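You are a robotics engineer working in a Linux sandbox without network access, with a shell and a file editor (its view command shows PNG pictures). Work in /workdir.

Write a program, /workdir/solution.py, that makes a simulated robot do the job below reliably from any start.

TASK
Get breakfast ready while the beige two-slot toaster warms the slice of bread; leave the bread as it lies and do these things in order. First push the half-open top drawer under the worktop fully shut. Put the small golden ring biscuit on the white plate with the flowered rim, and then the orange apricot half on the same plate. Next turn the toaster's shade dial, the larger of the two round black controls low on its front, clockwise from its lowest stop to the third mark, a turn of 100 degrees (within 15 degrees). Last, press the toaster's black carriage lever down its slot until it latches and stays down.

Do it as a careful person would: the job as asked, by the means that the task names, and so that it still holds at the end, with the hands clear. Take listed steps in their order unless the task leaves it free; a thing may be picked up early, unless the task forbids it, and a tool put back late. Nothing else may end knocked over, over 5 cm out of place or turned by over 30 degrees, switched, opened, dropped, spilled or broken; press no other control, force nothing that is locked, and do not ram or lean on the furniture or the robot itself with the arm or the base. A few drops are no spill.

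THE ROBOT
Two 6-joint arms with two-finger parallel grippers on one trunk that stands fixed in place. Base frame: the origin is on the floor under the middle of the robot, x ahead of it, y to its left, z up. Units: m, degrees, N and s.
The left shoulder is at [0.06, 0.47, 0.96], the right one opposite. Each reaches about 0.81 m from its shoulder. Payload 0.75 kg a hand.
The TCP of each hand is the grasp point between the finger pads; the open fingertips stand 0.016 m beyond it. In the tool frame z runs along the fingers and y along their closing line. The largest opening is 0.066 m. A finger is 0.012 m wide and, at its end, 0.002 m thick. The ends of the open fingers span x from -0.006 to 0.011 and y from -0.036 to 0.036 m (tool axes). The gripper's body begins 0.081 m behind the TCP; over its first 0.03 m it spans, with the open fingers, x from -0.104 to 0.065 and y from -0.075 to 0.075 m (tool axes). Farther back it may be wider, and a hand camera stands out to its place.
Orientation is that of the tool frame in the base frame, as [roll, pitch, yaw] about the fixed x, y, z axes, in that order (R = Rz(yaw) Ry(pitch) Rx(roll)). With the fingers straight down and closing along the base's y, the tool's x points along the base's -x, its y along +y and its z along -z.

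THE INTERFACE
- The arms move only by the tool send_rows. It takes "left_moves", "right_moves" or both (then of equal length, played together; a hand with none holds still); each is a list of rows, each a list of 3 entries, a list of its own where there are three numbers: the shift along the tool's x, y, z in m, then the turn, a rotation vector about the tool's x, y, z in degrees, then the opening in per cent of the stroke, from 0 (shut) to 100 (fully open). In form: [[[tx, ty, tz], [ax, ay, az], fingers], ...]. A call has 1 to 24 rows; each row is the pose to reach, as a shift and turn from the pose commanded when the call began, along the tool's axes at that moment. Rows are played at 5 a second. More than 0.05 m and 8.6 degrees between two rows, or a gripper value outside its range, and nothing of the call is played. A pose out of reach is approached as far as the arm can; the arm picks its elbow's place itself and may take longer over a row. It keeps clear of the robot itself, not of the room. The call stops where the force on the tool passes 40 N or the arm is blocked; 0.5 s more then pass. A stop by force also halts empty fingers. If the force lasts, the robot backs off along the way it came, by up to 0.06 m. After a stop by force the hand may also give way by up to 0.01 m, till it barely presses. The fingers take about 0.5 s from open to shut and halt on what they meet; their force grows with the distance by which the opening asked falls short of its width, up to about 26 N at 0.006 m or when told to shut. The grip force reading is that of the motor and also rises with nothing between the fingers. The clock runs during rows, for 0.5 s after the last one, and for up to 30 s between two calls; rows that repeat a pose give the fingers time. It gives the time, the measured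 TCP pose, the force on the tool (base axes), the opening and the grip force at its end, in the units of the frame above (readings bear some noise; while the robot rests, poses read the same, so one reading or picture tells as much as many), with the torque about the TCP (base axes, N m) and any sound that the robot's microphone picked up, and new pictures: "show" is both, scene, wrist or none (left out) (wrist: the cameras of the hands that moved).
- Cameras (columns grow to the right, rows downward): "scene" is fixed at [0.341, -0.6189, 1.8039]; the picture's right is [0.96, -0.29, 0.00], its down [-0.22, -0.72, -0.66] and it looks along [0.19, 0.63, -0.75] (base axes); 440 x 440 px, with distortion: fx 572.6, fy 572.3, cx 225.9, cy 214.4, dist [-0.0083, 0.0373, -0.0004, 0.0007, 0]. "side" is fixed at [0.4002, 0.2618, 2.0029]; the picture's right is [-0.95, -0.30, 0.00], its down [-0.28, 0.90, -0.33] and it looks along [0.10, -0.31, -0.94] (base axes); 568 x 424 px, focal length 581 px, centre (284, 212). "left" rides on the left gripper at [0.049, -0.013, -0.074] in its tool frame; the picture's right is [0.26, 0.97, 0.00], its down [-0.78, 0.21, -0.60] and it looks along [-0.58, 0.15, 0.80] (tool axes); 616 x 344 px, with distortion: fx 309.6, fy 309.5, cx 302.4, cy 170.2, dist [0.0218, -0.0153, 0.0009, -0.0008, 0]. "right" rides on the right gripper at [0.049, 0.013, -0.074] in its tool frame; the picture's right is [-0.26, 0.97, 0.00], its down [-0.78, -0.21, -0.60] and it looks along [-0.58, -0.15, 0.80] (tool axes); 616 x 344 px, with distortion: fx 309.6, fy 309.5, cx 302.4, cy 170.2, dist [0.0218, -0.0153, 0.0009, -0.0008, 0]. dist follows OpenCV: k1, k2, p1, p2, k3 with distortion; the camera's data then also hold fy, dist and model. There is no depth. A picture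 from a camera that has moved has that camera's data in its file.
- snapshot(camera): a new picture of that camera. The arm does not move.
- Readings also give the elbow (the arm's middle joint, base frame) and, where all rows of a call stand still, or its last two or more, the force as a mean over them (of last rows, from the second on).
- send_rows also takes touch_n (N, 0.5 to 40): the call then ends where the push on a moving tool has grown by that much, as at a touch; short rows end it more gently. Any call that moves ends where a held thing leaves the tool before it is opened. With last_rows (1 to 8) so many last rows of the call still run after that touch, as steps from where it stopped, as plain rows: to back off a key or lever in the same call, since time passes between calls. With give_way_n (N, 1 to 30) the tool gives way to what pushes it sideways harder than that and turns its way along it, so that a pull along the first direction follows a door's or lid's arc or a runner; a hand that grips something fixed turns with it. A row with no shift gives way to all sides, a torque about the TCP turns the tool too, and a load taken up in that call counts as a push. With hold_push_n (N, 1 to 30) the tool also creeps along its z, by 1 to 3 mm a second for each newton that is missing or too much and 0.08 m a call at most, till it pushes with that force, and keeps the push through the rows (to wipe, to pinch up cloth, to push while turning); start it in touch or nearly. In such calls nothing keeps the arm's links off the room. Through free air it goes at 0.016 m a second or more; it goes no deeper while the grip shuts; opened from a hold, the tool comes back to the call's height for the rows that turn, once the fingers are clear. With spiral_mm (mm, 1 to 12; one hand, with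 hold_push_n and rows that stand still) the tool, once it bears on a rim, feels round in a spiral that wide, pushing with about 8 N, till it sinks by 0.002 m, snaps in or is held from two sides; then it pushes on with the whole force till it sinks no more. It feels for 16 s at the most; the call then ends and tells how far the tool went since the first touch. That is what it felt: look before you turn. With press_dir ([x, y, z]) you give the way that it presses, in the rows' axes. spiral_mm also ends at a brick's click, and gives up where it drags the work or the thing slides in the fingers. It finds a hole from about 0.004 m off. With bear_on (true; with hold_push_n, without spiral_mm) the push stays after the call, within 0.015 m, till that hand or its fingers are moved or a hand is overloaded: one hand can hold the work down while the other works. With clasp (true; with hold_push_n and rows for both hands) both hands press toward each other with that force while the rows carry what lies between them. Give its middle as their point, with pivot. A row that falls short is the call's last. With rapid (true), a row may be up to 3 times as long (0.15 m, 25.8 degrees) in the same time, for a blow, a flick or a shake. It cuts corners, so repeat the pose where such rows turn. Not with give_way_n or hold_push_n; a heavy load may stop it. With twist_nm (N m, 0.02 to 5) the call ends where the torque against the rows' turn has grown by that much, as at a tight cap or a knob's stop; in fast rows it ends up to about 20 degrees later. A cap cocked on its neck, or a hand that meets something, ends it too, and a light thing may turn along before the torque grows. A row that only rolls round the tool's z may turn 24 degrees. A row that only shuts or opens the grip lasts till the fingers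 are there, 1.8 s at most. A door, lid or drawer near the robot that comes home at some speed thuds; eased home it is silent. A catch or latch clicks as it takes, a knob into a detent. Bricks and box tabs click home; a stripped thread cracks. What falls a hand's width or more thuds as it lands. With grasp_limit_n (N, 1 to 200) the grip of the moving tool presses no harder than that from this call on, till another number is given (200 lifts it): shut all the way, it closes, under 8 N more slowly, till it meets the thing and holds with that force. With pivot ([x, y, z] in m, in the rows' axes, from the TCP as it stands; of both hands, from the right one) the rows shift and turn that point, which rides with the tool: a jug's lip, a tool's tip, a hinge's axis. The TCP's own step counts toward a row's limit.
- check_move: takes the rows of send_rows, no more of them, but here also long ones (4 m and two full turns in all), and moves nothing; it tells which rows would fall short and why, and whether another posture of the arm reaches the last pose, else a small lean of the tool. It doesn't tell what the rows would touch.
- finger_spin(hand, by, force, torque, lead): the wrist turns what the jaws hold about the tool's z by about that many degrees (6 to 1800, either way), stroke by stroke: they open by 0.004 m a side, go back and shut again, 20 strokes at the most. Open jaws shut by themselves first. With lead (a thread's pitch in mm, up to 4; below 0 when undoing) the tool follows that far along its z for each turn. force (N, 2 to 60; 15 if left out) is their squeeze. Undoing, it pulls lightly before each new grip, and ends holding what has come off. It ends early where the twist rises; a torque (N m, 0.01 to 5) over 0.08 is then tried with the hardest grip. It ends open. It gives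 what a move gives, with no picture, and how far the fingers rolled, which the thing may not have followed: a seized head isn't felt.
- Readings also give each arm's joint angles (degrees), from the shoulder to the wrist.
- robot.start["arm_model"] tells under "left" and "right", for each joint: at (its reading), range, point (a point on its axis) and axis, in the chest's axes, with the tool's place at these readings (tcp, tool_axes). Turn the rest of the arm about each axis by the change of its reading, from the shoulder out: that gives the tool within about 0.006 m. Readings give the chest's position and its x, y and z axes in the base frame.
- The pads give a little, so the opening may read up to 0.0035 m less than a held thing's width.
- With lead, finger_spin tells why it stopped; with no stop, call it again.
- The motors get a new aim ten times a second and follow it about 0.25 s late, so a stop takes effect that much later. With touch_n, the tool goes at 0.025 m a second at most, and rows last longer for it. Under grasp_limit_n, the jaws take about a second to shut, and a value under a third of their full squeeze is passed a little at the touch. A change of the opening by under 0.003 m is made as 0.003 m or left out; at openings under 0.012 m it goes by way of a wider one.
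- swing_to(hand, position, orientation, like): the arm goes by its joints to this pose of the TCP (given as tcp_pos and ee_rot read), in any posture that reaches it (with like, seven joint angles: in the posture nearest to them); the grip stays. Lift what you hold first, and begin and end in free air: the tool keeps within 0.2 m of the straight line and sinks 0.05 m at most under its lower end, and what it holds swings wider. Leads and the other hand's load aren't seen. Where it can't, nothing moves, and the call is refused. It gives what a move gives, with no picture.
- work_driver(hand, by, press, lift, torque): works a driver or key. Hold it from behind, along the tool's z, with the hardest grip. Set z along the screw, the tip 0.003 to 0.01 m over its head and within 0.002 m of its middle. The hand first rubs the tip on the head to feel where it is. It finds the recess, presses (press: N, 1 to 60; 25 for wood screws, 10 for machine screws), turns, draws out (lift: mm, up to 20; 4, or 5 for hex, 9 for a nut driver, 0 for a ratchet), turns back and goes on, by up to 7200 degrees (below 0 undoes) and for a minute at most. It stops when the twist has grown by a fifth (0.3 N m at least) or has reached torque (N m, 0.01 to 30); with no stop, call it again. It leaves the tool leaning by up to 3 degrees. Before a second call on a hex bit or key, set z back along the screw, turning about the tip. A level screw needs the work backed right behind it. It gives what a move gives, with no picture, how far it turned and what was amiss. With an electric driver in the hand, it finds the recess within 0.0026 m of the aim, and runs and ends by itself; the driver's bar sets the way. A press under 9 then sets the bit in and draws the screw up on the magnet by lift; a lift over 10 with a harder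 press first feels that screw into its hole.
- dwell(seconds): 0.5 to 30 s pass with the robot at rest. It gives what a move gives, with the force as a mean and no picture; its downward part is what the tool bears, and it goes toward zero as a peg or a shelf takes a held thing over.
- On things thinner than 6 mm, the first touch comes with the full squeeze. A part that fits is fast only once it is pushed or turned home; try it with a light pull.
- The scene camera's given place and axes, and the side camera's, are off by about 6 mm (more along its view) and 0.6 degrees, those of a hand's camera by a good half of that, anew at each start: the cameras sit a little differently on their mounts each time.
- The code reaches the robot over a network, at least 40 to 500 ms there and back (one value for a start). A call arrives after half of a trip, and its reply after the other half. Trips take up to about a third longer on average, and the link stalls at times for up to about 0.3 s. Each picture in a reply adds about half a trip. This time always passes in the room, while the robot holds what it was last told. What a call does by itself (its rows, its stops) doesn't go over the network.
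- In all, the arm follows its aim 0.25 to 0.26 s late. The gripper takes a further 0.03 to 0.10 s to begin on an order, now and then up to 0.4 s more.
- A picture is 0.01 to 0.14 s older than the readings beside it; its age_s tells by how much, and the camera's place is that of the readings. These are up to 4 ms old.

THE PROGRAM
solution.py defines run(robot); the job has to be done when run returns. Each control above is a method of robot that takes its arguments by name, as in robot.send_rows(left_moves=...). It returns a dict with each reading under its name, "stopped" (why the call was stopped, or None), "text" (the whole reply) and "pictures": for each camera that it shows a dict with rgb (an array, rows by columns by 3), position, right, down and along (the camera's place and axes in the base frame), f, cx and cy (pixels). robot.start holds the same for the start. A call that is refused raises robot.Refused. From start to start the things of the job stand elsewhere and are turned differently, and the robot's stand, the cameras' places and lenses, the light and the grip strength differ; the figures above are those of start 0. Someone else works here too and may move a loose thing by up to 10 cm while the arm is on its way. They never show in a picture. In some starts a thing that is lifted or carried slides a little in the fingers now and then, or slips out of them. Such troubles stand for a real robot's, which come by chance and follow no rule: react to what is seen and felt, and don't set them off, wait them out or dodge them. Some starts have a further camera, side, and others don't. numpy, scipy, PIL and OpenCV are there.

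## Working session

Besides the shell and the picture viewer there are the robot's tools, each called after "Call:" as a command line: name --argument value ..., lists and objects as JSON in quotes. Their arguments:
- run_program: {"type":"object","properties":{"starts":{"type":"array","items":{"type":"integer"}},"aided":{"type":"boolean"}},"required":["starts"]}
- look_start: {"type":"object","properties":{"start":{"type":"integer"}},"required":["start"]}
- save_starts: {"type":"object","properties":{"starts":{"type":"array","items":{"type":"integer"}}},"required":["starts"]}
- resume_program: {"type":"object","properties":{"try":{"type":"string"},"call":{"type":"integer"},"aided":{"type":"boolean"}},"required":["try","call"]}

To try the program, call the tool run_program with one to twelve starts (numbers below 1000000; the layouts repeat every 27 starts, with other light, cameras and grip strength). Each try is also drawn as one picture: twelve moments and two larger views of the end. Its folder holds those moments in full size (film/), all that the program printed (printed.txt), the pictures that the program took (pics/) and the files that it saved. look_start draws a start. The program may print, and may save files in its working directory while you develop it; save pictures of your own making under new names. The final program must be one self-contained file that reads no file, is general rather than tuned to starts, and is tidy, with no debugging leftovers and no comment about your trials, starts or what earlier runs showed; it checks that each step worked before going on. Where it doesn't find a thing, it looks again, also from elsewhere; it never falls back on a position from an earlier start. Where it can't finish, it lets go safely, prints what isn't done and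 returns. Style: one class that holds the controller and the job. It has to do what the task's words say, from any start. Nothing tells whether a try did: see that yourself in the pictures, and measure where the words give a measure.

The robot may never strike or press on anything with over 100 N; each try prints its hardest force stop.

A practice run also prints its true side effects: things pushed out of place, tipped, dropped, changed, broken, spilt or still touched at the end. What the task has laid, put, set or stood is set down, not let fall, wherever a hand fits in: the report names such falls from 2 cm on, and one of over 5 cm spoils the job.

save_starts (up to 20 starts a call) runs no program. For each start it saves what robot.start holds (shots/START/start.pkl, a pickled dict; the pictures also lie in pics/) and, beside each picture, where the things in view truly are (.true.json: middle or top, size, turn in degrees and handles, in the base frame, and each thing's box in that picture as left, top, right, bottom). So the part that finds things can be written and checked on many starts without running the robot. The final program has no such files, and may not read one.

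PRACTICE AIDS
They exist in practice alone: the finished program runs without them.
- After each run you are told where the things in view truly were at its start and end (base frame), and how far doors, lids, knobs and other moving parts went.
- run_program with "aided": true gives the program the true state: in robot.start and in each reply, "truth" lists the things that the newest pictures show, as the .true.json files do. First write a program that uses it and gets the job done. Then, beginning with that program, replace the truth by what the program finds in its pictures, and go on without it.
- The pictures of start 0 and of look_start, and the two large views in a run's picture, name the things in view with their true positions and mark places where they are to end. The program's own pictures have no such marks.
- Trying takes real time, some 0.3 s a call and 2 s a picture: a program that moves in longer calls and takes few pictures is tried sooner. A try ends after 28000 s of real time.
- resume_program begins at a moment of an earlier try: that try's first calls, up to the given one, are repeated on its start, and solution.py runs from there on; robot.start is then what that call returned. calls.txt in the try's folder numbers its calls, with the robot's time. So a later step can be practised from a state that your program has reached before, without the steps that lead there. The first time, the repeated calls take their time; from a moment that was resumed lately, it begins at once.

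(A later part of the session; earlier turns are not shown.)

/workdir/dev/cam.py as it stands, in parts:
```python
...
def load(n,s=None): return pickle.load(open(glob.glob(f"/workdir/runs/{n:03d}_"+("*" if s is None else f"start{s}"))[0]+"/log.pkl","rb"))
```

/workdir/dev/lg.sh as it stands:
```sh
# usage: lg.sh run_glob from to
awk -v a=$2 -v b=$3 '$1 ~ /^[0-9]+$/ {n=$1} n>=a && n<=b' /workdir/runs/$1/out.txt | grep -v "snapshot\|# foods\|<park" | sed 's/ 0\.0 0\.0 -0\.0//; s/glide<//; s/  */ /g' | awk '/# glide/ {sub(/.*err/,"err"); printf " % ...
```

Call:
run_program --starts '[10,12,15,16,18,19,21,22,23,24,25,26]' --aided true

```text
start 10: the program ran to its end; ended at 465 s after 341 calls; force stops 0; side effects: none; picture: runs/022_start10/film.png
truly, at the start (base frame, m): top right sink run drawer middle [0.732, -0.206, 0.778], slid to 0.09 (shut 0.0, open 0.475); ring biscuit middle [0.646, 0.279, 0.915], turned -51.0 degrees; floral plate middle [0.66, 0.1, 0.92], turned 90.0 degrees; apricot half middle [0.607, -0.154, 0.918], turned 136.0 degrees; toaster browning dial middle [0.692, -0.15, 0.948], turned to 0.0 degrees (shut 0.0, open 250.0); toaster lever middle [0.801, -0.12, 1.036], slid to -0.0 (shut 0.0, open 0.076); tongs middle [0.635, 0.506, 0.925], turned 90.0 degrees
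truly, at the end (base frame, m): top right sink run drawer middle [0.822, -0.206, 0.778], slid to 0.0001 (shut 0.0, open 0.475); ring biscuit middle [0.645, 0.127, 0.92], turned -60.0 degrees; floral plate middle [0.66, 0.1, 0.92], turned 90.0 degrees; apricot half middle [0.652, 0.074, 0.923], turned 122.0 degrees; toaster browning dial middle [0.692, -0.15, 0.948], turned to 99.9 degrees (shut 0.0, open 250.0); toaster lever middle [0.801, -0.12, 0.961], slid to 0.0754 (shut 0.0, open 0.076); tongs middle [0.635, 0.506, 0.925], turned 90.0 degrees
truly, parts that move: top right sink run drawer slides from 0 (shut) to 475 (open) mm: 90 at the start, 0.1 to 90 on the way, 0.1 at the end; toaster browning dial turns from 0 (shut) to 250 (open) degrees: 0 at the start, 0 to 105.8 on the way, 99.9 at the end; toaster lever slides from 0 (shut) to 76 (open) mm: -0 at the start, -0 to 76 on the way, 75.4 at the end; right hot plate heat dial turns from 210 (shut) to 0 (open) degrees: 210 at the start, 210 to 210 on the way, 210 at the end; waffle iron switch slides from 0 (shut) to 14 (open) mm: -0 at the start, -0 to -0 on the way, -0 at the end; toaster cancel button slides from 0 (shut) to 2 (open) mm: -0 at the start, -0 to -0 on the way, -0 at the end; waffle iron lid turns from 0 (shut) to 102 (open) degrees: -0 at the start, -0 to -0 on the way, -0 at the end; blender speed dial turns from 0 (shut) to 120 (open) degrees: 0 at the start, 0 to 0 on the way, 0 at the end
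Breakfast is ready.

start 12: the program ran to its end; ended at 364 s after 323 calls; force stops 0; side effects: none; picture: runs/022_start12/film.png
truly, at the start (base frame, m): top right sink run drawer middle [0.732, -0.206, 0.778], slid to 0.09 (shut 0.0, open 0.475); ring biscuit middle [0.613, 0.279, 0.915], turned 37.0 degrees; floral plate middle [0.66, 0.1, 0.92], turned 90.0 degrees; apricot half middle [0.613, -0.124, 0.918], turned 56.0 degrees; toaster browning dial middle [0.692, -0.15, 0.948], turned to 0.0 degrees (shut 0.0, open 250.0); toaster lever middle [0.801, -0.12, 1.036], slid to -0.0 (shut 0.0, open 0.076); tongs middle [0.635, 0.506, 0.925], turned 90.0 degrees
truly, at the end (base frame, m): top right sink run drawer middle [0.822, -0.206, 0.778], slid to 0.0 (shut 0.0, open 0.475); ring biscuit middle [0.646, 0.127, 0.92], turned 26.0 degrees; floral plate middle [0.66, 0.1, 0.92], turned 90.0 degrees; apricot half middle [0.647, 0.077, 0.923], turned 37.0 degrees; toaster browning dial middle [0.692, -0.15, 0.948], turned to 100.0 degrees (shut 0.0, open 250.0); toaster lever middle [0.801, -0.12, 0.961], slid to 0.0754 (shut 0.0, open 0.076); tongs middle [0.635, 0.506, 0.925], turned 90.0 degrees
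truly, parts that move: top right sink run drawer slides from 0 (shut) to 475 (open) mm: 90 at the start, 0 to 90 on the way, 0 at the end; toaster browning dial turns from 0 (shut) to 250 (open) degrees: 0 at the start, 0 to 107.4 on the way, 100 at the end; toaster lever slides from 0 (shut) to 76 (open) mm: -0 at the start, -0 to 76 on the way, 75.4 at the end; right hot plate heat dial turns from 210 (shut) to 0 (open) degrees: 210 at the start, 210 to 210 on the way, 210 at the end; waffle iron switch slides from 0 (shut) to 14 (open) mm: -0 at the start, -0 to -0 on the way, -0 at the end; toaster cancel button slides from 0 (shut) to 2 (open) mm: -0 at the start, -0 to -0 on the way, -0 at the end; waffle iron lid turns from 0 (shut) to 102 (open) degrees: -0 at the start, -0 to -0 on the way, -0 at the end; blender speed dial turns from 0 (shut) to 120 (open) degrees: 0 at the start, 0 to 0 on the way, 0 at the end
Breakfast is ready.

start 15: the program ran to its end; ended at 423 s after 297 calls; force stops 0; side effects: none; picture: runs/022_start15/film.png
truly, at the start (base frame, m): top right sink run drawer middle [0.732, -0.206, 0.778], slid to 0.09 (shut 0.0, open 0.475); ring biscuit middle [0.635, 0.269, 0.915], turned 160.0 degrees; floral plate middle [0.66, 0.1, 0.92], turned 90.0 degrees; apricot half middle [0.613, -0.057, 0.918], turned -93.0 degrees; toaster browning dial middle [0.692, -0.15, 0.948], turned to 0.0 degrees (shut 0.0, open 250.0); toaster lever middle [0.801, -0.12, 1.036], slid to -0.0 (shut 0.0, open 0.076); tongs middle [0.635, 0.506, 0.925], turned 90.0 degrees
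truly, at the end (base frame, m): top right sink run drawer middle [0.822, -0.206, 0.778], slid to 0.0001 (shut 0.0, open 0.475); ring biscuit middle [0.645, 0.126, 0.92], turned 149.0 degrees; floral plate middle [0.661, 0.099, 0.92], turned 90.0 degrees; apricot half middle [0.647, 0.074, 0.923], turned -104.0 degrees; toaster browning dial middle [0.692, -0.15, 0.948], turned to 100.0 degrees (shut 0.0, open 250.0); toaster lever middle [0.801, -0.12, 0.961], slid to 0.0754 (shut 0.0, open 0.076); tongs middle [0.635, 0.506, 0.925], turned 90.0 degrees
truly, parts that move: top right sink run drawer slides from 0 (shut) to 475 (open) mm: 90 at the start, 0.1 to 90 on the way, 0.1 at the end; toaster browning dial turns from 0 (shut) to 250 (open) degrees: 0 at the start, 0 to 104.7 on the way, 100 at the end; toaster lever slides from 0 (shut) to 76 (open) mm: -0 at the start, -0 to 75.9 on the way, 75.4 at the end; right hot plate heat dial turns from 210 (shut) to 0 (open) degrees: 210 at the start, 210 to 210 on the way, 210 at the end; waffle iron switch slides from 0 (shut) to 14 (open) mm: -0 at the start, -0 to -0 on the way, -0 at the end; toaster cancel button slides from 0 (shut) to 2 (open) mm: -0 at the start, -0 to -0 on the way, -0 at the end; waffle iron lid turns from 0 (shut) to 102 (open) degrees: -0 at the start, -0 to -0 on the way, -0 at the end; blender speed dial turns from 0 (shut) to 120 (open) degrees: 0 at the start, 0 to 0 on the way, 0 at the end
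Breakfast is ready.

start 16: the program ran to its end; ended at 437 s after 391 calls; force stops 1, the hardest at 40 N; side effects: none; picture: runs/022_start16/film.png
truly, at the start (base frame, m): top right sink run drawer middle [0.732, -0.206, 0.778], slid to 0.09 (shut 0.0, open 0.475); ring biscuit middle [0.709, 0.264, 0.915], turned -180.0 degrees; floral plate middle [0.66, 0.1, 0.92], turned 90.0 degrees; apricot half middle [0.6, -0.112, 0.918], turned -50.0 degrees; toaster browning dial middle [0.692, -0.15, 0.948], turned to 0.0 degrees (shut 0.0, open 250.0); toaster lever middle [0.801, -0.12, 1.036], slid to -0.0 (shut 0.0, open 0.076); tongs middle [0.635, 0.506, 0.925], turned 90.0 degrees
truly, at the end (base frame, m): top right sink run drawer middle [0.822, -0.206, 0.778], slid to 0.0001 (shut 0.0, open 0.475); ring biscuit middle [0.654, 0.136, 0.92], turned -179.0 degrees; floral plate middle [0.661, 0.102, 0.92], turned 90.0 degrees; apricot half middle [0.657, 0.072, 0.923], turned -53.0 degrees; toaster browning dial middle [0.691, -0.15, 0.948], turned to 100.0 degrees (shut 0.0, open 250.0); toaster lever middle [0.801, -0.12, 0.961], slid to 0.0754 (shut 0.0, open 0.076); tongs middle [0.635, 0.506, 0.925], turned 90.0 degrees
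truly, parts that move: top right sink run drawer slides from 0 (shut) to 475 (open) mm: 90 at the start, 0.1 to 90 on the way, 0.1 at the end; toaster browning dial turns from 0 (shut) to 250 (open) degrees: 0 at the start, 0 to 106.7 on the way, 100 at the end; toaster lever slides from 0 (shut) to 76 (open) mm: -0 at the start, -0 to 75.9 on the way, 75.4 at the end; right hot plate heat dial turns from 210 (shut) to 0 (open) degrees: 210 at the start, 210 to 210 on the way, 210 at the end; waffle iron switch slides from 0 (shut) to 14 (open) mm: -0 at the start, -0 to -0 on the way, -0 at the end; toaster cancel button slides from 0 (shut) to 2 (open) mm: -0 at the start, -0 to -0 on the way, -0 at the end; waffle iron lid turns from 0 (shut) to 102 (open) degrees: -0 at the start, -0 to -0 on the way, -0 at the end; blender speed dial turns from 0 (shut) to 120 (open) degrees: 0 at the start, 0 to 0 on the way, 0 at the end
Breakfast is ready.

start 18: the program ran to its end; ended at 339 s after 284 calls; force stops 0; side effects: none; picture: runs/022_start18/film.png
truly, at the start (base frame, m): top right sink run drawer middle [0.732, -0.206, 0.778], slid to 0.09 (shut 0.0, open 0.475); ring biscuit middle [0.676, 0.284, 0.915], turned -128.0 degrees; floral plate middle [0.66, 0.1, 0.92], turned 90.0 degrees; apricot half middle [0.612, -0.088, 0.918], turned -147.0 degrees; toaster browning dial middle [0.692, -0.15, 0.948], turned to 0.0 degrees (shut 0.0, open 250.0); toaster lever middle [0.801, -0.12, 1.036], slid to -0.0 (shut 0.0, open 0.076); tongs middle [0.635, 0.506, 0.925], turned 90.0 degrees
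truly, at the end (base frame, m): top right sink run drawer middle [0.822, -0.206, 0.778], slid to 0.0001 (shut 0.0, open 0.475); ring biscuit middle [0.642, 0.126, 0.92], turned -141.0 degrees; floral plate middle [0.66, 0.1, 0.92], turned 90.0 degrees; apricot half middle [0.672, 0.067, 0.923], turned -146.0 degrees; toaster browning dial middle [0.692, -0.15, 0.948], turned to 100.1 degrees (shut 0.0, open 250.0); toaster lever middle [0.801, -0.12, 0.961], slid to 0.0754 (shut 0.0, open 0.076); tongs middle [0.635, 0.506, 0.925], turned 90.0 degrees
truly, parts that move: top right sink run drawer slides from 0 (shut) to 475 (open) mm: 90 at the start, 0.1 to 90 on the way, 0.1 at the end; toaster browning dial turns from 0 (shut) to 250 (open) degrees: 0 at the start, 0 to 105.4 on the way, 100.1 at the end; toaster lever slides from 0 (shut) to 76 (open) mm: -0 at the start, -0 to 76 on the way, 75.4 at the end; right hot plate heat dial turns from 210 (shut) to 0 (open) degrees: 210 at the start, 210 to 210 on the way, 210 at the end; waffle iron switch slides from 0 (shut) to 14 (open) mm: -0 at the start, -0 to -0 on the way, -0 at the end; waffle iron lid turns from 0 (shut) to 102 (open) degrees: -0 at the start, -0 to -0 on the way, -0 at the end; toaster cancel button slides from 0 (shut) to 2 (open) mm: -0 at the start, -0 to -0 on the way, -0 at the end; blender speed dial turns from 0 (shut) to 120 (open) degrees: 0 at the start, 0 to 0 on the way, 0 at the end
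Breakfast is ready.

start 19: the program ran to its end; ended at 374 s after 324 calls; force stops 0; side effects: none; picture: runs/022_start19/film.png
truly, at the start (base frame, m): top right sink run drawer middle [0.732, -0.206, 0.778], slid to 0.09 (shut 0.0, open 0.475); ring biscuit middle [0.679, 0.254, 0.915], turned 19.0 degrees; floral plate middle [0.66, 0.1, 0.92], turned 90.0 degrees; apricot half middle [0.656, -0.095, 0.918], turned 66.0 degrees; toaster browning dial middle [0.692, -0.15, 0.948], turned to 0.0 degrees (shut 0.0, open 250.0); toaster lever middle [0.801, -0.12, 1.036], slid to -0.0 (shut 0.0, open 0.076); tongs middle [0.635, 0.506, 0.925], turned 90.0 degrees
truly, at the end (base frame, m): top right sink run drawer middle [0.822, -0.206, 0.778], slid to 0.0001 (shut 0.0, open 0.475); ring biscuit middle [0.639, 0.13, 0.92], turned 0.0 degrees; floral plate middle [0.66, 0.1, 0.92], turned 90.0 degrees; apricot half middle [0.644, 0.075, 0.923], turned 89.0 degrees; toaster browning dial middle [0.692, -0.151, 0.948], turned to 100.2 degrees (shut 0.0, open 250.0); toaster lever middle [0.801, -0.12, 0.961], slid to 0.0754 (shut 0.0, open 0.076); tongs middle [0.635, 0.506, 0.925], turned 90.0 degrees
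truly, parts that move: top right sink run drawer slides from 0 (shut) to 475 (open) mm: 90 at the start, 0.1 to 90 on the way, 0.1 at the end; toaster browning dial turns from 0 (shut) to 250 (open) degrees: 0 at the start, 0 to 104.7 on the way, 100.2 at the end; toaster lever slides from 0 (shut) to 76 (open) mm: -0 at the start, -0 to 76 on the way, 75.4 at the end; right hot plate heat dial turns from 210 (shut) to 0 (open) degrees: 210 at the start, 210 to 210 on the way, 210 at the end; waffle iron switch slides from 0 (shut) to 14 (open) mm: -0 at the start, -0 to -0 on the way, -0 at the end; toaster cancel button slides from 0 (shut) to 2 (open) mm: -0 at the start, -0 to -0 on the way, -0 at the end; waffle iron lid turns from 0 (shut) to 102 (open) degrees: -0 at the start, -0 to -0 on the way, -0 at the end; blender speed dial turns from 0 (shut) to 120 (open) degrees: 0 at the start, 0 to 0 on the way, 0 at the end
Breakfast is ready.

start 21: the program ran to its end; ended at 392 s after 325 calls; force stops 0; side effects: none; picture: runs/022_start21/film.png
truly, at the start (base frame, m): top right sink run drawer middle [0.732, -0.206, 0.778], slid to 0.09 (shut 0.0, open 0.475); ring biscuit middle [0.623, 0.312, 0.915], turned -64.0 degrees; floral plate middle [0.66, 0.1, 0.92], turned 90.0 degrees; apricot half middle [0.607, -0.139, 0.918], turned 178.0 degrees; toaster browning dial middle [0.692, -0.15, 0.948], turned to 0.0 degrees (shut 0.0, open 250.0); toaster lever middle [0.801, -0.12, 1.036], slid to -0.0 (shut 0.0, open 0.076); tongs middle [0.635, 0.506, 0.925], turned 90.0 degrees
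truly, at the end (base frame, m): top right sink run drawer middle [0.822, -0.206, 0.778], slid to 0.0001 (shut 0.0, open 0.475); ring biscuit middle [0.644, 0.127, 0.92], turned -78.0 degrees; floral plate middle [0.66, 0.1, 0.92], turned 90.0 degrees; apricot half middle [0.679, 0.065, 0.923], turned 175.0 degrees; toaster browning dial middle [0.692, -0.15, 0.948], turned to 100.0 degrees (shut 0.0, open 250.0); toaster lever middle [0.801, -0.12, 0.961], slid to 0.0754 (shut 0.0, open 0.076); tongs middle [0.635, 0.506, 0.925], turned 90.0 degrees
truly, parts that move: top right sink run drawer slides from 0 (shut) to 475 (open) mm: 90 at the start, 0.1 to 90 on the way, 0.1 at the end; toaster browning dial turns from 0 (shut) to 250 (open) degrees: 0 at the start, 0 to 105.7 on the way, 100 at the end; toaster lever slides from 0 (shut) to 76 (open) mm: -0 at the start, -0 to 76 on the way, 75.4 at the end; right hot plate heat dial turns from 210 (shut) to 0 (open) degrees: 210 at the start, 210 to 210 on the way, 210 at the end; waffle iron switch slides from 0 (shut) to 14 (open) mm: -0 at the start, -0 to -0 on the way, -0 at the end; waffle iron lid turns from 0 (shut) to 102 (open) degrees: -0 at the start, -0 to -0 on the way, -0 at the end; toaster cancel button slides from 0 (shut) to 2 (open) mm: -0 at the start, -0 to -0 on the way, -0 at the end; blender speed dial turns from 0 (shut) to 120 (open) degrees: 0 at the start, 0 to 0 on the way, 0 at the end
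Breakfast is ready.

start 22: the program ran to its end; ended at 364 s after 328 calls; force stops 0; side effects: none; picture: runs/022_start22/film.png
truly, at the start (base frame, m): top right sink run drawer middle [0.732, -0.206, 0.778], slid to 0.09 (shut 0.0, open 0.475); ring biscuit middle [0.685, 0.303, 0.915], turned -70.0 degrees; floral plate middle [0.66, 0.1, 0.92], turned 90.0 degrees; apricot half middle [0.652, -0.109, 0.918], turned -87.0 degrees; toaster browning dial middle [0.692, -0.15, 0.948], turned to 0.0 degrees (shut 0.0, open 250.0); toaster lever middle [0.801, -0.12, 1.036], slid to -0.0 (shut 0.0, open 0.076); tongs middle [0.635, 0.506, 0.925], turned 90.0 degrees
truly, at the end (base frame, m): top right sink run drawer middle [0.822, -0.206, 0.778], slid to 0.0 (shut 0.0, open 0.475); ring biscuit middle [0.645, 0.129, 0.92], turned -85.0 degrees; floral plate middle [0.66, 0.1, 0.92], turned 90.0 degrees; apricot half middle [0.633, 0.06, 0.923], turned -73.0 degrees; toaster browning dial middle [0.692, -0.15, 0.948], turned to 99.8 degrees (shut 0.0, open 250.0); toaster lever middle [0.801, -0.12, 1.036], slid to -0.0 (shut 0.0, open 0.076); toaster cancel button middle [0.695, -0.09, 0.948], slid to -0.0 (shut 0.0, open 0.002); toaster middle [0.832, -0.12, 1.005], turned -90.0 degrees; slice of bread middle [0.899, -0.165, 1.106]; blender speed dial middle [0.857, -0.37, 0.995], turned to 0.0 degrees (shut 0.0, open 120.0); waffle iron switch middle [0.76, 0.16, 0.928], slid to -0.0 (shut 0.0, open 0.014); tongs middle [0.635, 0.506, 0.925], turned 90.0 degrees; blender middle [0.95, -0.37, 0.985], turned -90.0 degrees; second right sink run drawer middle [0.822, -0.206, 0.635], slid to 0.0 (shut 0.0, open 0.475); waffle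 iron lid middle [0.875, 0.18, 0.991], turned to -0.0 degrees (shut 0.0, open 102.0)
truly, parts that move: top right sink run drawer slides from 0 (shut) to 475 (open) mm: 90 at the start, 0 to 90 on the way, 0 at the end; toaster browning dial turns from 0 (shut) to 250 (open) degrees: 0 at the start, 0 to 107.8 on the way, 99.8 at the end; toaster lever slides from 0 (shut) to 76 (open) mm: -0 at the start, -0 to -0 on the way, -0 at the end; right hot plate heat dial turns from 210 (shut) to 0 (open) degrees: 210 at the start, 210 to 210 on the way, 210 at the end; waffle iron switch slides from 0 (shut) to 14 (open) mm: -0 at the start, -0 to -0 on the way, -0 at the end; waffle iron lid turns from 0 (shut) to 102 (open) degrees: -0 at the start, -0 to -0 on the way, -0 at the end; toaster cancel button slides from 0 (shut) to 2 (open) mm: -0 at the start, -0 to -0 on the way, -0 at the end; blender speed dial turns from 0 (shut) to 120 (open) degrees: 0 at the start, 0 to 0 on the way, 0 at the end
Stopped: the dial does not come to its mark. Not done: setting the dial, pressing the lever.
The right hand is not back in its place: it found no way there; nothing moved

start 23: the program ran to its end; ended at 467 s after 347 calls; force stops 1, the hardest at 40 N; side effects: none; picture: runs/022_start23/film.png
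truly, at the start (base frame, m): top right sink run drawer middle [0.732, -0.206, 0.778], slid to 0.09 (shut 0.0, open 0.475); ring biscuit middle [0.678, 0.256, 0.915], turned 127.0 degrees; floral plate middle [0.66, 0.1, 0.92], turned 90.0 degrees; apricot half middle [0.648, -0.103, 0.918], turned -73.0 degrees; toaster browning dial middle [0.692, -0.15, 0.948], turned to 0.0 degrees (shut 0.0, open 250.0); toaster lever middle [0.801, -0.12, 1.036], slid to -0.0 (shut 0.0, open 0.076); tongs middle [0.635, 0.506, 0.925], turned 90.0 degrees
truly, at the end (base frame, m): top right sink run drawer middle [0.822, -0.206, 0.778], slid to 0.0 (shut 0.0, open 0.475); ring biscuit middle [0.645, 0.127, 0.92], turned 121.0 degrees; floral plate middle [0.66, 0.1, 0.92], turned 90.0 degrees; apricot half middle [0.651, 0.07, 0.923], turned -103.0 degrees; toaster browning dial middle [0.692, -0.15, 0.948], turned to 99.9 degrees (shut 0.0, open 250.0); toaster lever middle [0.801, -0.12, 0.961], slid to 0.0754 (shut 0.0, open 0.076); tongs middle [0.635, 0.506, 0.925], turned 90.0 degrees
truly, parts that move: top right sink run drawer slides from 0 (shut) to 475 (open) mm: 90 at the start, -0 to 90 on the way, 0 at the end; toaster browning dial turns from 0 (shut) to 250 (open) degrees: 0 at the start, 0 to 106.2 on the way, 99.9 at the end; toaster lever slides from 0 (shut) to 76 (open) mm: -0 at the start, -0 to 76 on the way, 75.4 at the end; right hot plate heat dial turns from 210 (shut) to 0 (open) degrees: 210 at the start, 210 to 210 on the way, 210 at the end; waffle iron switch slides from 0 (shut) to 14 (open) mm: -0 at the start, -0 to -0 on the way, -0 at the end; toaster cancel button slides from 0 (shut) to 2 (open) mm: -0 at the start, -0 to -0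 on the way, -0 at the end; waffle iron lid turns from 0 (shut) to 102 (open) degrees: -0 at the start, -0 to -0 on the way, -0 at the end; blender speed dial turns from 0 (shut) to 120 (open) degrees: 0 at the start, 0 to 0 on the way, 0 at the end
Breakfast is ready.

start 24: the program ran to its end; ended at 335 s after 323 calls; force stops 1, the hardest at 40 N; side effects: none; picture: runs/022_start24/film.png
truly, at the start (base frame, m): top right sink run drawer middle [0.732, -0.206, 0.778], slid to 0.09 (shut 0.0, open 0.475); ring biscuit middle [0.714, 0.304, 0.915], turned -28.0 degrees; floral plate middle [0.66, 0.1, 0.92], turned 90.0 degrees; apricot half middle [0.622, -0.143, 0.918], turned 17.0 degrees; toaster browning dial middle [0.692, -0.15, 0.948], turned to 0.0 degrees (shut 0.0, open 250.0); toaster lever middle [0.801, -0.12, 1.036], slid to -0.0 (shut 0.0, open 0.076); tongs middle [0.635, 0.506, 0.925], turned 90.0 degrees
truly, at the end (base frame, m): top right sink run drawer middle [0.822, -0.206, 0.778], slid to 0.0 (shut 0.0, open 0.475); ring biscuit middle [0.644, 0.129, 0.92], turned -44.0 degrees; floral plate middle [0.66, 0.1, 0.92], turned 90.0 degrees; apricot half middle [0.651, 0.074, 0.923], turned 5.0 degrees; toaster browning dial middle [0.692, -0.15, 0.948], turned to 100.0 degrees (shut 0.0, open 250.0); toaster lever middle [0.801, -0.12, 0.961], slid to 0.0754 (shut 0.0, open 0.076); tongs middle [0.635, 0.506, 0.925], turned 90.0 degrees
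truly, parts that move: top right sink run drawer slides from 0 (shut) to 475 (open) mm: 90 at the start, 0 to 90 on the way, 0 at the end; toaster browning dial turns from 0 (shut) to 250 (open) degrees: 0 at the start, 0 to 103.2 on the way, 100 at the end; toaster lever slides from 0 (shut) to 76 (open) mm: -0 at the start, -0 to 75.8 on the way, 75.4 at the end; right hot plate heat dial turns from 210 (shut) to 0 (open) degrees: 210 at the start, 210 to 210 on the way, 210 at the end; waffle iron switch slides from 0 (shut) to 14 (open) mm: -0 at the start, -0 to -0 on the way, -0 at the end; toaster cancel button slides from 0 (shut) to 2 (open) mm: -0 at the start, -0 to -0 on the way, -0 at the end; waffle iron lid turns from 0 (shut) to 102 (open) degrees: -0 at the start, -0 to -0 on the way, -0 at the end; blender speed dial turns from 0 (shut) to 120 (open) degrees: 0 at the start, 0 to 0 on the way, 0 at the end
Breakfast is ready.

start 25: the program ran to its end; ended at 435 s after 322 calls; force stops 0; side effects: none; picture: runs/022_start25/film.png
truly, at the start (base frame, m): top right sink run drawer middle [0.732, -0.206, 0.778], slid to 0.09 (shut 0.0, open 0.475); ring biscuit middle [0.638, 0.257, 0.915], turned 63.0 degrees; floral plate middle [0.66, 0.1, 0.92], turned 90.0 degrees; apricot half middle [0.596, -0.129, 0.918], turned 129.0 degrees; toaster browning dial middle [0.692, -0.15, 0.948], turned to 0.0 degrees (shut 0.0, open 250.0); toaster lever middle [0.801, -0.12, 1.036], slid to -0.0 (shut 0.0, open 0.076); tongs middle [0.635, 0.506, 0.925], turned 90.0 degrees
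truly, at the end (base frame, m): top right sink run drawer middle [0.822, -0.206, 0.778], slid to 0.0 (shut 0.0, open 0.475); ring biscuit middle [0.644, 0.127, 0.92], turned 60.0 degrees; floral plate middle [0.66, 0.1, 0.92], turned 90.0 degrees; apricot half middle [0.65, 0.075, 0.923], turned 124.0 degrees; toaster browning dial middle [0.692, -0.15, 0.948], turned to 100.1 degrees (shut 0.0, open 250.0); toaster lever middle [0.801, -0.12, 0.961], slid to 0.0754 (shut 0.0, open 0.076); tongs middle [0.635, 0.506, 0.925], turned 90.0 degrees
truly, parts that move: top right sink run drawer slides from 0 (shut) to 475 (open) mm: 90 at the start, 0 to 90 on the way, 0 at the end; toaster browning dial turns from 0 (shut) to 250 (open) degrees: 0 at the start, 0 to 105.9 on the way, 100.1 at the end; toaster lever slides from 0 (shut) to 76 (open) mm: -0 at the start, -0 to 75.9 on the way, 75.4 at the end; right hot plate heat dial turns from 210 (shut) to 0 (open) degrees: 210 at the start, 210 to 210 on the way, 210 at the end; waffle iron switch slides from 0 (shut) to 14 (open) mm: -0 at the start, -0 to -0 on the way, -0 at the end; toaster cancel button slides from 0 (shut) to 2 (open) mm: -0 at the start, -0 to -0 on the way, -0 at the end; waffle iron lid turns from 0 (shut) to 102 (open) degrees: -0 at the start, -0 to -0 on the way, -0 at the end; blender speed dial turns from 0 (shut) to 120 (open) degrees: 0 at the start, 0 to 0 on the way, 0 at the end
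Breakfast is ready.

start 26: the program ran to its end; ended at 361 s after 322 calls; force stops 0; side effects: none; picture: runs/022_start26/film.png
truly, at the start (base frame, m): top right sink run drawer middle [0.732, -0.206, 0.778], slid to 0.09 (shut 0.0, open 0.475); ring biscuit middle [0.688, 0.286, 0.915], turned 120.0 degrees; floral plate middle [0.66, 0.1, 0.92], turned 90.0 degrees; apricot half middle [0.638, -0.149, 0.918], turned -71.0 degrees; toaster browning dial middle [0.692, -0.15, 0.948], turned to 0.0 degrees (shut 0.0, open 250.0); toaster lever middle [0.801, -0.12, 1.036], slid to -0.0 (shut 0.0, open 0.076); tongs middle [0.635, 0.506, 0.925], turned 90.0 degrees
truly, at the end (base frame, m): top right sink run drawer middle [0.822, -0.206, 0.778], slid to 0.0 (shut 0.0, open 0.475); ring biscuit middle [0.64, 0.128, 0.92], turned 107.0 degrees; floral plate middle [0.66, 0.1, 0.92], turned 90.0 degrees; apricot half middle [0.693, 0.073, 0.923], turned -78.0 degrees; toaster browning dial middle [0.692, -0.15, 0.948], turned to 100.1 degrees (shut 0.0, open 250.0); toaster lever middle [0.801, -0.12, 0.961], slid to 0.0754 (shut 0.0, open 0.076); tongs middle [0.635, 0.506, 0.925], turned 90.0 degrees
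truly, parts that move: top right sink run drawer slides from 0 (shut) to 475 (open) mm: 90 at the start, -0 to 90 on the way, 0 at the end; toaster browning dial turns from 0 (shut) to 250 (open) degrees: 0 at the start, 0 to 104.2 on the way, 100.1 at the end; toaster lever slides from 0 (shut) to 76 (open) mm: -0 at the start, -0 to 76 on the way, 75.4 at the end; right hot plate heat dial turns from 210 (shut) to 0 (open) degrees: 210 at the start, 210 to 210 on the way, 210 at the end; waffle iron switch slides from 0 (shut) to 14 (open) mm: -0 at the start, -0 to -0 on the way, -0 at the end; toaster cancel button slides from 0 (shut) to 2 (open) mm: -0 at the start, -0 to -0 on the way, -0 at the end; waffle iron lid turns from 0 (shut) to 102 (open) degrees: -0 at the start, -0 to -0 on the way, -0 at the end; blender speed dial turns from 0 (shut) to 120 (open) degrees: 0 at the start, 0 to 0 on the way, 0 at the end
Breakfast is ready.
```

```bash
cd /workdir/dev; grep -n "read_dial" ../runs/022_start22/out.txt | grep "#" | head -20; sh lg.sh 022_start22 215 330 130 | grep -v "width<\|# foods" | cut -c1-150 | head -90
```

```text
222:   # read_dial -2.1022
242:   # read_dial 28.9437
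262:   # read_dial 63.5413
283:   # read_dial 93.4902
303:   # read_dial 94.2107
323:   # read_dial 93.6012
343:   # read_dial 94.115
363:   # read_dial 94.4336
383:   # read_dial 92.6121

 # read_dial 63.5413
217 r steady<fingers<set_dial [ 648.8 -152.2 953.3] tilt 57.2 F [-1. -2. -2.] w 0.066 0.1 0.0 70.8 -0.0
218 r fingers<set_dial [ 649.1 -150.9 955. ] tilt 57.4 F [ 5. 4. -1.] w 0.046 0.0 0.0 70.8 -0.0
220 r set_dial [ 668.1 -149.1 950.7] tilt 59.4 F [-22. -20. -1.] w 0.043 0.0 0.0 70.8 -0.0 err [ 0. -0.3 -0.4]
221 r set_dial [ 686.4 -147.2 949.7] tilt 59.4 F [-25. -21. -0.] w 0.043 0.1 0.0 70.8 -0.0 err [-1. 0. -0.9]
222 r steady<fingers<set_dial [ 686.8 -146.7 952. ] tilt 59.4 F [ 2. 1. -1.] w 0.043 0.1 0.0 70.8 -0.0
223 r fingers<set_dial [ 687.5 -148.3 952. ] tilt 59.6 F [-12. -11. 1.] w 0.0235 15.0 0.0 70.9 -0.0
225 r set_dial [ 687.8 -152.5 952.8] tilt 58.2 F [15. 13. 0.] w 0.0235 15.0 0.0 107.6 -0.0 heard: click
226 r steady<fingers<set_dial [ 687.4 -152.6 952.7] tilt 58.2 F [-1. -1. 1.] w 0.0235 15.5 0.0 107.8 -0.0
227 r fingers<set_dial [ 688. -153.4 954.1] tilt 58.3 F [-0. -0. -1.] w 0.0435 0.2 0.0 99.3 -0.0
228 r shift<set_dial [ 663.7 -154.7 952.6] tilt 58.5 F [19. 14. -4.] w 0.0435 0.0 0.0 99.3 -0.0 err [ 0.5 -0.5 -1. ]
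229 r steady<fingers<set_dial [ 663.3 -153.4 952.3] tilt 58.4 F [-3. -0. -1.] w 0.0435 0.0 0.0 99.3 -0.0
230 r fingers<set_dial [ 663.3 -153.1 953.6] tilt 58.5 F [-1. -0. -3.] w 0.0655 0.1 0.0 99.3 -0.0
231 r read_dial<set_dial [ 648.2 -151.2 952.6] tilt 56.9 F [-16. -15. 1.] w 0.0655 0.0 0.0 99.3 -0.0 err [ 0.5 -0.4 0.3]
 # read_dial 93.4902
234 r steady<fingers<set_dial [ 648.7 -151.5 952.6] tilt 57.1 F [-2. -2. -3.] w 0.0655 0.1 0.0 99.3 -0.0
235 r fingers<set_dial [ 648.6 -151.1 952.7] tilt 56.9 F [-2. -2. -2.] w 0.0457 0.0 0.0 99.3 -0.0
236 r set_dial [ 667.4 -150.7 951.1] tilt 56.8 F [-20. -17. 0.] w 0.0457 0.0 0.0 99.3 -0.0 err [-0.1 -0.3 0.1]
237 r set_dial [ 687.9 -150.5 951.1] tilt 56.9 F [-23. -17. -1.] w 0.0457 0.1 0.0 99.3 -0.0 err [-0.3 0.5 -1. ]
238 r steady<fingers<set_dial [ 688.1 -149.9 951.8] tilt 56.9 F [ 1. 2. -2.] w 0.0457 0.1 0.0 99.3 -0.0
239 r fingers<set_dial [ 688. -150.2 951.6] tilt 56.9 F [3. 2. 0.] w 0.0232 15.3 0.0 99.6 -0.0
241 r set_dial [ 687.6 -150.5 951.4] tilt 57.1 F [22. 17. -1.] w 0.0232 15.3 0.0 105.9 -0.0
242 r steady<fingers<set_dial [ 687.5 -150.5 951.2] tilt 57.0 F [2. 1. 0.] w 0.0232 15.5 0.0 105.9 -0.0
243 r fingers<set_dial [ 687.5 -150.5 951.2] tilt 57.0 F [ 1. 1. -3.] w 0.0442 0.0 0.0 99.9 -0.0
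244 r shift<set_dial [ 662.9 -151.1 950.6] tilt 57.1 F [22. 16. -4.] w 0.0442 0.0 0.0 99.9 -0.0 err [ 0. 0. -1.1]
245 r steady<fingers<set_dial [ 662.7 -150.9 950.3] tilt 57.0 F [-5. -6. -5.] w 0.0442 0.0 0.0 99.9 -0.0
246 r fingers<set_dial [ 662.6 -150.2 950.2] tilt 57.0 F [ 3. 3. -2.] w 0.066 0.1 0.0 99.9 -0.0
247 r read_dial<set_dial [ 648. -151.8 950.8] tilt 56.8 F [20. 15. -4.] w 0.066 0.1 0.0 99.9 -0.0 err [ 0.2 -0.7 -0.8]
 # read_dial 94.2107
250 r steady<fingers<set_dial [ 647.9 -151.4 951.6] tilt 56.9 F [ 4. 5. -2.] w 0.066 0.1 0.0 99.9 -0.0
251 r fingers<set_dial [ 648.4 -152. 952.7] tilt 57.1 F [-1. -1. -3.] w 0.043 0.2 0.0 99.9 -0.0
252 r set_dial [ 667.5 -151. 952.1] tilt 57.0 F [-20. -17. -0.] w 0.043 0.1 0.0 99.9 -0.0 err [-0.2 -0.4 0.4]
253 r set_dial [ 687.3 -150.6 951.8] tilt 57.0 F [-22. -17. -2.] w 0.043 0.0 0.0 99.9 -0.0 err [-0.6 -0.1 0. ]
254 r steady<fingers<set_dial [ 687.5 -150.5 953.3] tilt 57.0 F [-9. -6. -3.] w 0.043 0.1 0.0 99.9 -0.0
255 r fingers<set_dial [ 687. -149.4 953.3] tilt 57.0 F [2. 2. 0.] w 0.0235 15.5 0.0 100.0 -0.0
257 r set_dial [ 687.7 -151.4 953. ] tilt 56.9 F [18. 15. -1.] w 0.0232 15.8 0.0 105.7 -0.0
258 r steady<fingers<set_dial [ 687.2 -150.4 953.1] tilt 57.0 F [-10. -9. 0.] w 0.0232 15.5 0.0 105.7 -0.0
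259 r fingers<set_dial [ 687. -149.4 952.8] tilt 56.9 F [ 1. 2. -2.] w 0.0442 0.0 0.0 99.8 -0.0
260 r shift<set_dial [ 662.5 -149.8 952.1] tilt 57.1 F [22. 16. -2.] w 0.0442 0.1 0.0 99.8 -0.0 err [ 0.2 0.1 -1. ]
261 r steady<fingers<set_dial [ 662.4 -149. 953.2] tilt 57.1 F [ 0. 2. -2.] w 0.0442 0.0 0.0 99.8 -0.0
262 r fingers<set_dial [ 662.5 -148.7 953.3] tilt 57.1 F [-2. -0. -4.] w 0.066 0.1 0.0 99.8 -0.0
263 r read_dial<set_dial [ 648.9 -151.6 951.5] tilt 57.0 F [20. 16. -4.] w 0.066 0.1 0.0 99.8 -0.0 err [ 0.8 -0.2 -0.7]
 # read_dial 93.6012
266 r steady<fingers<set_dial [ 648.9 -151.6 951.5] tilt 57.0 F [-5. -4. -3.] w 0.066 0.0 0.0 99.8 -0.0
267 r fingers<set_dial [ 649. -151.3 951.6] tilt 57.1 F [-2. -2. -3.] w 0.0435 0.1 0.0 99.8 -0.0
268 r set_dial [ 667.8 -150.2 952.1] tilt 57.1 F [-19. -16. 0.] w 0.0435 0.0 0.0 99.8 -0.0 err [ 0. -0. 0.]
269 r set_dial [ 686.9 -150.9 952. ] tilt 57.1 F [-22. -17. 0.] w 0.0435 0.1 0.0 99.8 -0.0 err [-0.8 -0.7 -0.2]
270 r steady<fingers<set_dial [ 687.4 -150.7 952.7] tilt 57.0 F [-10. -9. -4.] w 0.0435 0.1 0.0 99.8 -0.0
271 r fingers<set_dial [ 688.1 -149.8 954.2] tilt 57.3 F [-5. -7. 0.] w 0.0235 15.5 0.0 99.8 -0.0
273 r set_dial [ 688. -150.5 954.8] tilt 57.2 F [17. 14. 0.] w 0.0235 15.4 0.0 106.3 -0.0
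274 r steady<fingers<set_dial [ 687.9 -150.4 954.6] tilt 57.1 F [-10. -8. -1.] w 0.0235 15.0 0.0 106.4 -0.0
275 r fingers<set_dial [ 688.5 -151.2 955.1] tilt 57.1 F [-10. -8. -4.] w 0.0445 0.0 0.0 99.8 -0.0
276 r shift<set_dial [ 663.3 -151.3 953.8] tilt 56.9 F [22. 18. -3.] w 0.0445 0.1 0.0 99.8 -0.0 err [-0. 0.3 -0.6]
277 r steady<fingers<set_dial [ 663. -150.4 953.4] tilt 56.8 F [-2. 0. -3.] w 0.0445 0.0 0.0 99.8 -0.0
278 r fingers<set_dial [ 662.9 -150.3 953.2] tilt 56.8 F [-4. -2. -4.] w 0.066 0.0 0.0 99.8 -0.0
279 r read_dial<set_dial [ 648.3 -152.3 950.8] tilt 57.1 F [20. 14. -4.] w 0.066 0.1 0.0 99.8 -0.0 err [ 0.3 -0.7 -0.4]
 # read_dial 94.115
282 r steady<fingers<set_dial [ 647.7 -151.2 951.8] tilt 57.1 F [-4. -4. -3.] w 0.066 0.0 0.0 99.8 -0.0
283 r fingers<set_dial [ 647.9 -150.6 952.1] tilt 57.3 F [ 4. 3. -2.] w 0.043 0.1 0.0 99.8 -0.0
284 r set_dial [ 667.3 -149.8 953.2] tilt 56.8 F [-21. -16. 0.] w 0.043 0.0 0.0 99.8 -0.0 err [-0.5 0.4 1. ]
285 r set_dial [ 687.8 -149.7 952. ] tilt 56.7 F [-23. -17. -0.] w 0.043 0.2 0.0 99.8 -0.0 err [-0.1 0.4 -0. ]
286 r steady<fingers<set_dial [ 688. -149.6 952. ] tilt 56.7 F [-12. -10. -4.] w 0.043 0.0 0.0 99.8 -0.0
287 r fingers<set_dial [ 688.7 -150. 952.1] tilt 56.7 F [10. 8. 0.] w 0.0232 13.0 0.0 99.8 -0.0
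289 r set_dial [ 688.3 -150.6 952.2] tilt 57.1 F [22. 18. -2.] w 0.0232 13.4 0.0 104.9 -0.0
290 r steady<fingers<set_dial [ 688. -150.3 951.8] tilt 57.0 F [-12. -10. 0.] w 0.0232 12.5 0.0 105.0 -0.0
291 r fingers<set_dial [ 688.4 -150.1 953.6] tilt 57.4 F [ 1. 1. -1.] w 0.0442 0.1 0.0 99.6 -0.0
292 r shift<set_dial [ 663.2 -149.6 952.3] tilt 57.6 F [21. 16. -3.] w 0.0442 0.2 0.0 99.6 -0.0 err [-0.1 0.5 -1.7]
293 r steady<fingers<set_dial [ 663. -149.1 951.9] tilt 57.4 F [-5. -4. -4.] w 0.0442 0.0 0.0 99.6 -0.0
294 r fingers<set_dial [ 662.7 -148.9 951.5] tilt 57.3 F [-3. -3. -4.] w 0.066 0.0 0.0 99.6 -0.0
295 r read_dial<set_dial [ 648. -151.5 950.9] tilt 56.8 F [20. 14. -4.] w 0.066 0.0 0.0 99.6 -0.0 err [ 0.2 -0.3 -0.4]
 # read_dial 94.4336
298 r steady<fingers<set_dial [ 648.4 -151.3 952.3] tilt 57.2 F [ 4. 5. -3.] w 0.066 0.0 0.0 99.6 -0.0
299 r fingers<set_dial [ 648.5 -151.3 952.8] tilt 57.2 F [-3. -2. -4.] w 0.0435 0.1 0.0 99.6 -0.0
300 r set_dial [ 667.1 -149.3 953.1] tilt 57.0 F [-20. -16. -0.] w 0.0435 0.1 0.0 99.6 -0.0 err [-0.8 0.5 0.7]
301 r set_dial [ 687.3 -148.6 952.2] tilt 56.9 F [-23. -17. -1.] w 0.0435 0.0 0.0 99.6 -0.0 err [-0.3 0.7 -0.2]
302 r steady<fingers<set_dial [ 687.7 -149.5 952. ] tilt 56.9 F [-12. -9. -4.] w 0.0435 0.0 0.0 99.6 -0.0
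303 r fingers<set_dial [ 688.4 -149.8 953.4] tilt 57.2 F [12. 8. 0.] w 0.0232 13.6 0.0 99.6 -0.0
305 r set_dial [ 688.2 -150.1 953.3] tilt 57.1 F [25. 18. -2.] w 0.0235 13.0 0.0 105.1 -0.0
306 r steady<fingers<set_dial [ 688.6 -151.1 954.3] tilt 57.2 F [-2. -2. -4.] w 0.0235 13.2 0.0 105.2 -0.0
307 r fingers<set_dial [ 688.8 -150.6 955.4] tilt 57.5 F [-4. -3. -2.] w 0.0445 0.1 0.0 99.7 -0.0
308 r shift<set_dial [ 663.6 -150.2 953.3] tilt 57.6 F [22. 17. -2.] w 0.0445 0.0 0.0 99.7 -0.0 err [-0. 0.4 -0.9]
309 r steady<fingers<set_dial [ 663.4 -149.3 954.2] tilt 57.6 F [-1. 0. -3.] w 0.0445 0.2 0.0 99.7 -0.0
310 r fingers<set_dial [ 663.5 -149. 954.6] tilt 57.6 F [-4. -3. -4.] w 0.066 0.0 0.0 99.7 -0.0
311 r read_dial<set_dial [ 647.8 -151. 952.3] tilt 57.0 F [20. 15. -4.] w 0.066 0.1 0.0 99.7 -0.0 err [ 0.2 -0.6 -0.1]
 # read_dial 92.6121
314 r steady<fingers<set_dial [ 647.6 -151.6 951.4] tilt 57.0 F [-5. -5. -5.] w 0.066 0.0 0.0 99.7 -0.0
315 r fingers<set_dial [ 647.7 -151.2 952.9] tilt 57.1 F [-4. -4. -3.] w 0.043 0.1 0.0 99.7 -0.0
316 r set_dial [ 666.9 -150.2 952.5] tilt 57.1 F [-20. -16. 0.] w 0.043 0.0 0.0 99.7 -0.0 err [-0.6 -0.4 1.2]
317 r set_dial [ 688. -149.7 952.2] tilt 57.1 F [-23. -18. -1.] w 0.043 0.0 0.0 99.7 -0.0 err [0.3 0.2 0.4]
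```

```bash
cd /workdir/dev; sh lg.sh 022_start22 322 340 150; python3 - <<'E'
from off import *
L=pickle.load(open('../runs/022_start22/log.pkl','rb'))
for nm,kw,rep,info in L[-3:]: print(nm,rep.get('right_joint angles'),rep.get('right_tcp_pos'),rep.get('left_tcp_pos'),info[1]['right'][1].round(1),info[1]['right'][0].round(1))
print(L[0][2]['arm_model']['right']['range'])
E
tail -3 ../runs/022_start22/calls.txt | cut -c1-400; cat off.py
```

```text
322 r steady<fingers<set_dial [ 688.1 -150.6 952. ] tilt 57.1 F [-11. -8. 0.] w 0.0232 14.9 0.0 106.5 -0.0
323 r fingers<set_dial [ 688.2 -150.3 952.6] tilt 57.1 F [-10. -8. -3.] w 0.0442 0.1 0.0 99.8 -0.0
324 r shift<set_dial [ 663. -150.1 951.7] tilt 57.2 F [21. 16. -4.] w 0.0442 0.0 0.0 99.8 -0.0 err [-0.2 0.7 -0.7]
325 r steady<fingers<set_dial [ 662.8 -149.3 951.4] tilt 57.1 F [ 2. 2. -3.] w 0.0442 0.2 0.0 99.8 -0.0
326 r fingers<set_dial [ 662.6 -148.8 951.2] tilt 57.1 F [-4. -3. -4.] w 0.066 0.1 0.0 99.8 -0.0 err [ 0.7 -0.5 2.9]

swing_to [37.0, 41.7, 0.0, 64.4, -57.3, 33.8, 73.9] [0.6555, -0.1382, 0.9579] [0.2979, 0.4784, 1.1484] [ 37.1  38.7  64.4 -57.4  33.6  73.9] [-1.1  0.2 -0.1  2.7  0.3 -1.6 -1.  -2.7 -0.5  0.2 -0.3 -0.1]
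send_rows [37.0, 41.7, 0.0, 64.4, -57.1, 33.7, 73.9] [0.6555, -0.1379, 0.9582] [0.2979, 0.4784, 1.1484] [ 37.   39.8  63.7 -57.7  33.9  74.1] [-1.1  0.2 -0.1  2.7  0.3 -1.6 -1.  -2.7 -0.5  0.2 -0.3 -0.1]
send_rows [42.2, 25.7, 0.0, 83.9, -63.9, 35.8, 84.2] [0.5764, -0.1436, 1.0011] [0.2979, 0.4784, 1.1484] [ 42.5  23.1  84.  -64.3  36.1  84.4] [-1.1  0.2 -0.1  2.7  0.3 -1.6 -1.  -2.7 -0.5  0.2 -0.3 -0.1]
[[-175.0, 175.0], [-104.0, 70.0], [0.0, 0.0], [2.0, 178.0], [-175.0, 175.0], [-105.0, 126.0], [-175.0, 175.0]]
325 361.2 s swing_to
326 362.2 s send_rows
327 364.0 s send_rows
import sys,glob,pickle,os,types,time,numpy as np,cv2
sys.path.insert(0,'/workdir/dev')
np.set_printoptions(suppress=True,linewidth=200)
S=types.ModuleType('S'); src=''.join(open(f).read() for f in sorted(glob.glob('/workdir/dev/src/*.py'))); exec(compile(src,'src','exec'),S.__dict__)
class Fake:
    Refused=Exception
    def __init__(s,L): s.L=L; s.start=L[0][2]; s.i=0
    def snapshot(s,camera): return s.L[s.i][2]
    def dwell(s,seconds): return s.job.state
def runs(*ns): return [d for n in ns for d in sorted(glob.glob(f'/workdir/runs/{n:03d}_*'))]
def mounted(a,v): return S.Record(**{**vars(v),'place':a.mount[0],'axes':a.mount[1]})
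def open_run(d,refit=False):
    L=pickle.load(open(d+'/log.pkl','rb')); F=Fake(L); j=F.job=S.Breakfast(F); V={'left':[],'right':[],'fixed':[]}
    for i,(name,kw,rep,info) in enumerate(L):
        F.i=i
        if name=='snapshot':
            c=kw['camera']
            v=j.look(getattr(j,c)) if c in V else j.snapshot(c); v.i=i; v.tags=info[0]; v.truth={t['name']:t for t in rep.get('truth',[])}; V[c if c in V else 'fixed'].append(v)
        elif 'left_joint angles' in rep: j.state=rep
    for a in j.arms:
        sv=[v for v in V[a.name] if 'calibrate' in v.tags]
        if not sv: continue
        if refit: a.ok=j.fit_errors(a,sv)
        else:
            a.errors=L[-1][3][1][a.name][0]; a.base=(L[-1][3][1][a.name]+(np.zeros(3),))[2]
            a.free=j.between_fingers(mounted(a,sv[0]),np.max([v.raw.max(axis=2) for v in sv],axis=0))
        a.survey=a.views=sv
        for v in V[a.name]: v.place,v.axes=j.camera_pose(a,v,a.errors); v.free=a.free
    T={t['name']:t for t in L[0][2].get('truth',[])}
    return j,V,T,L
```

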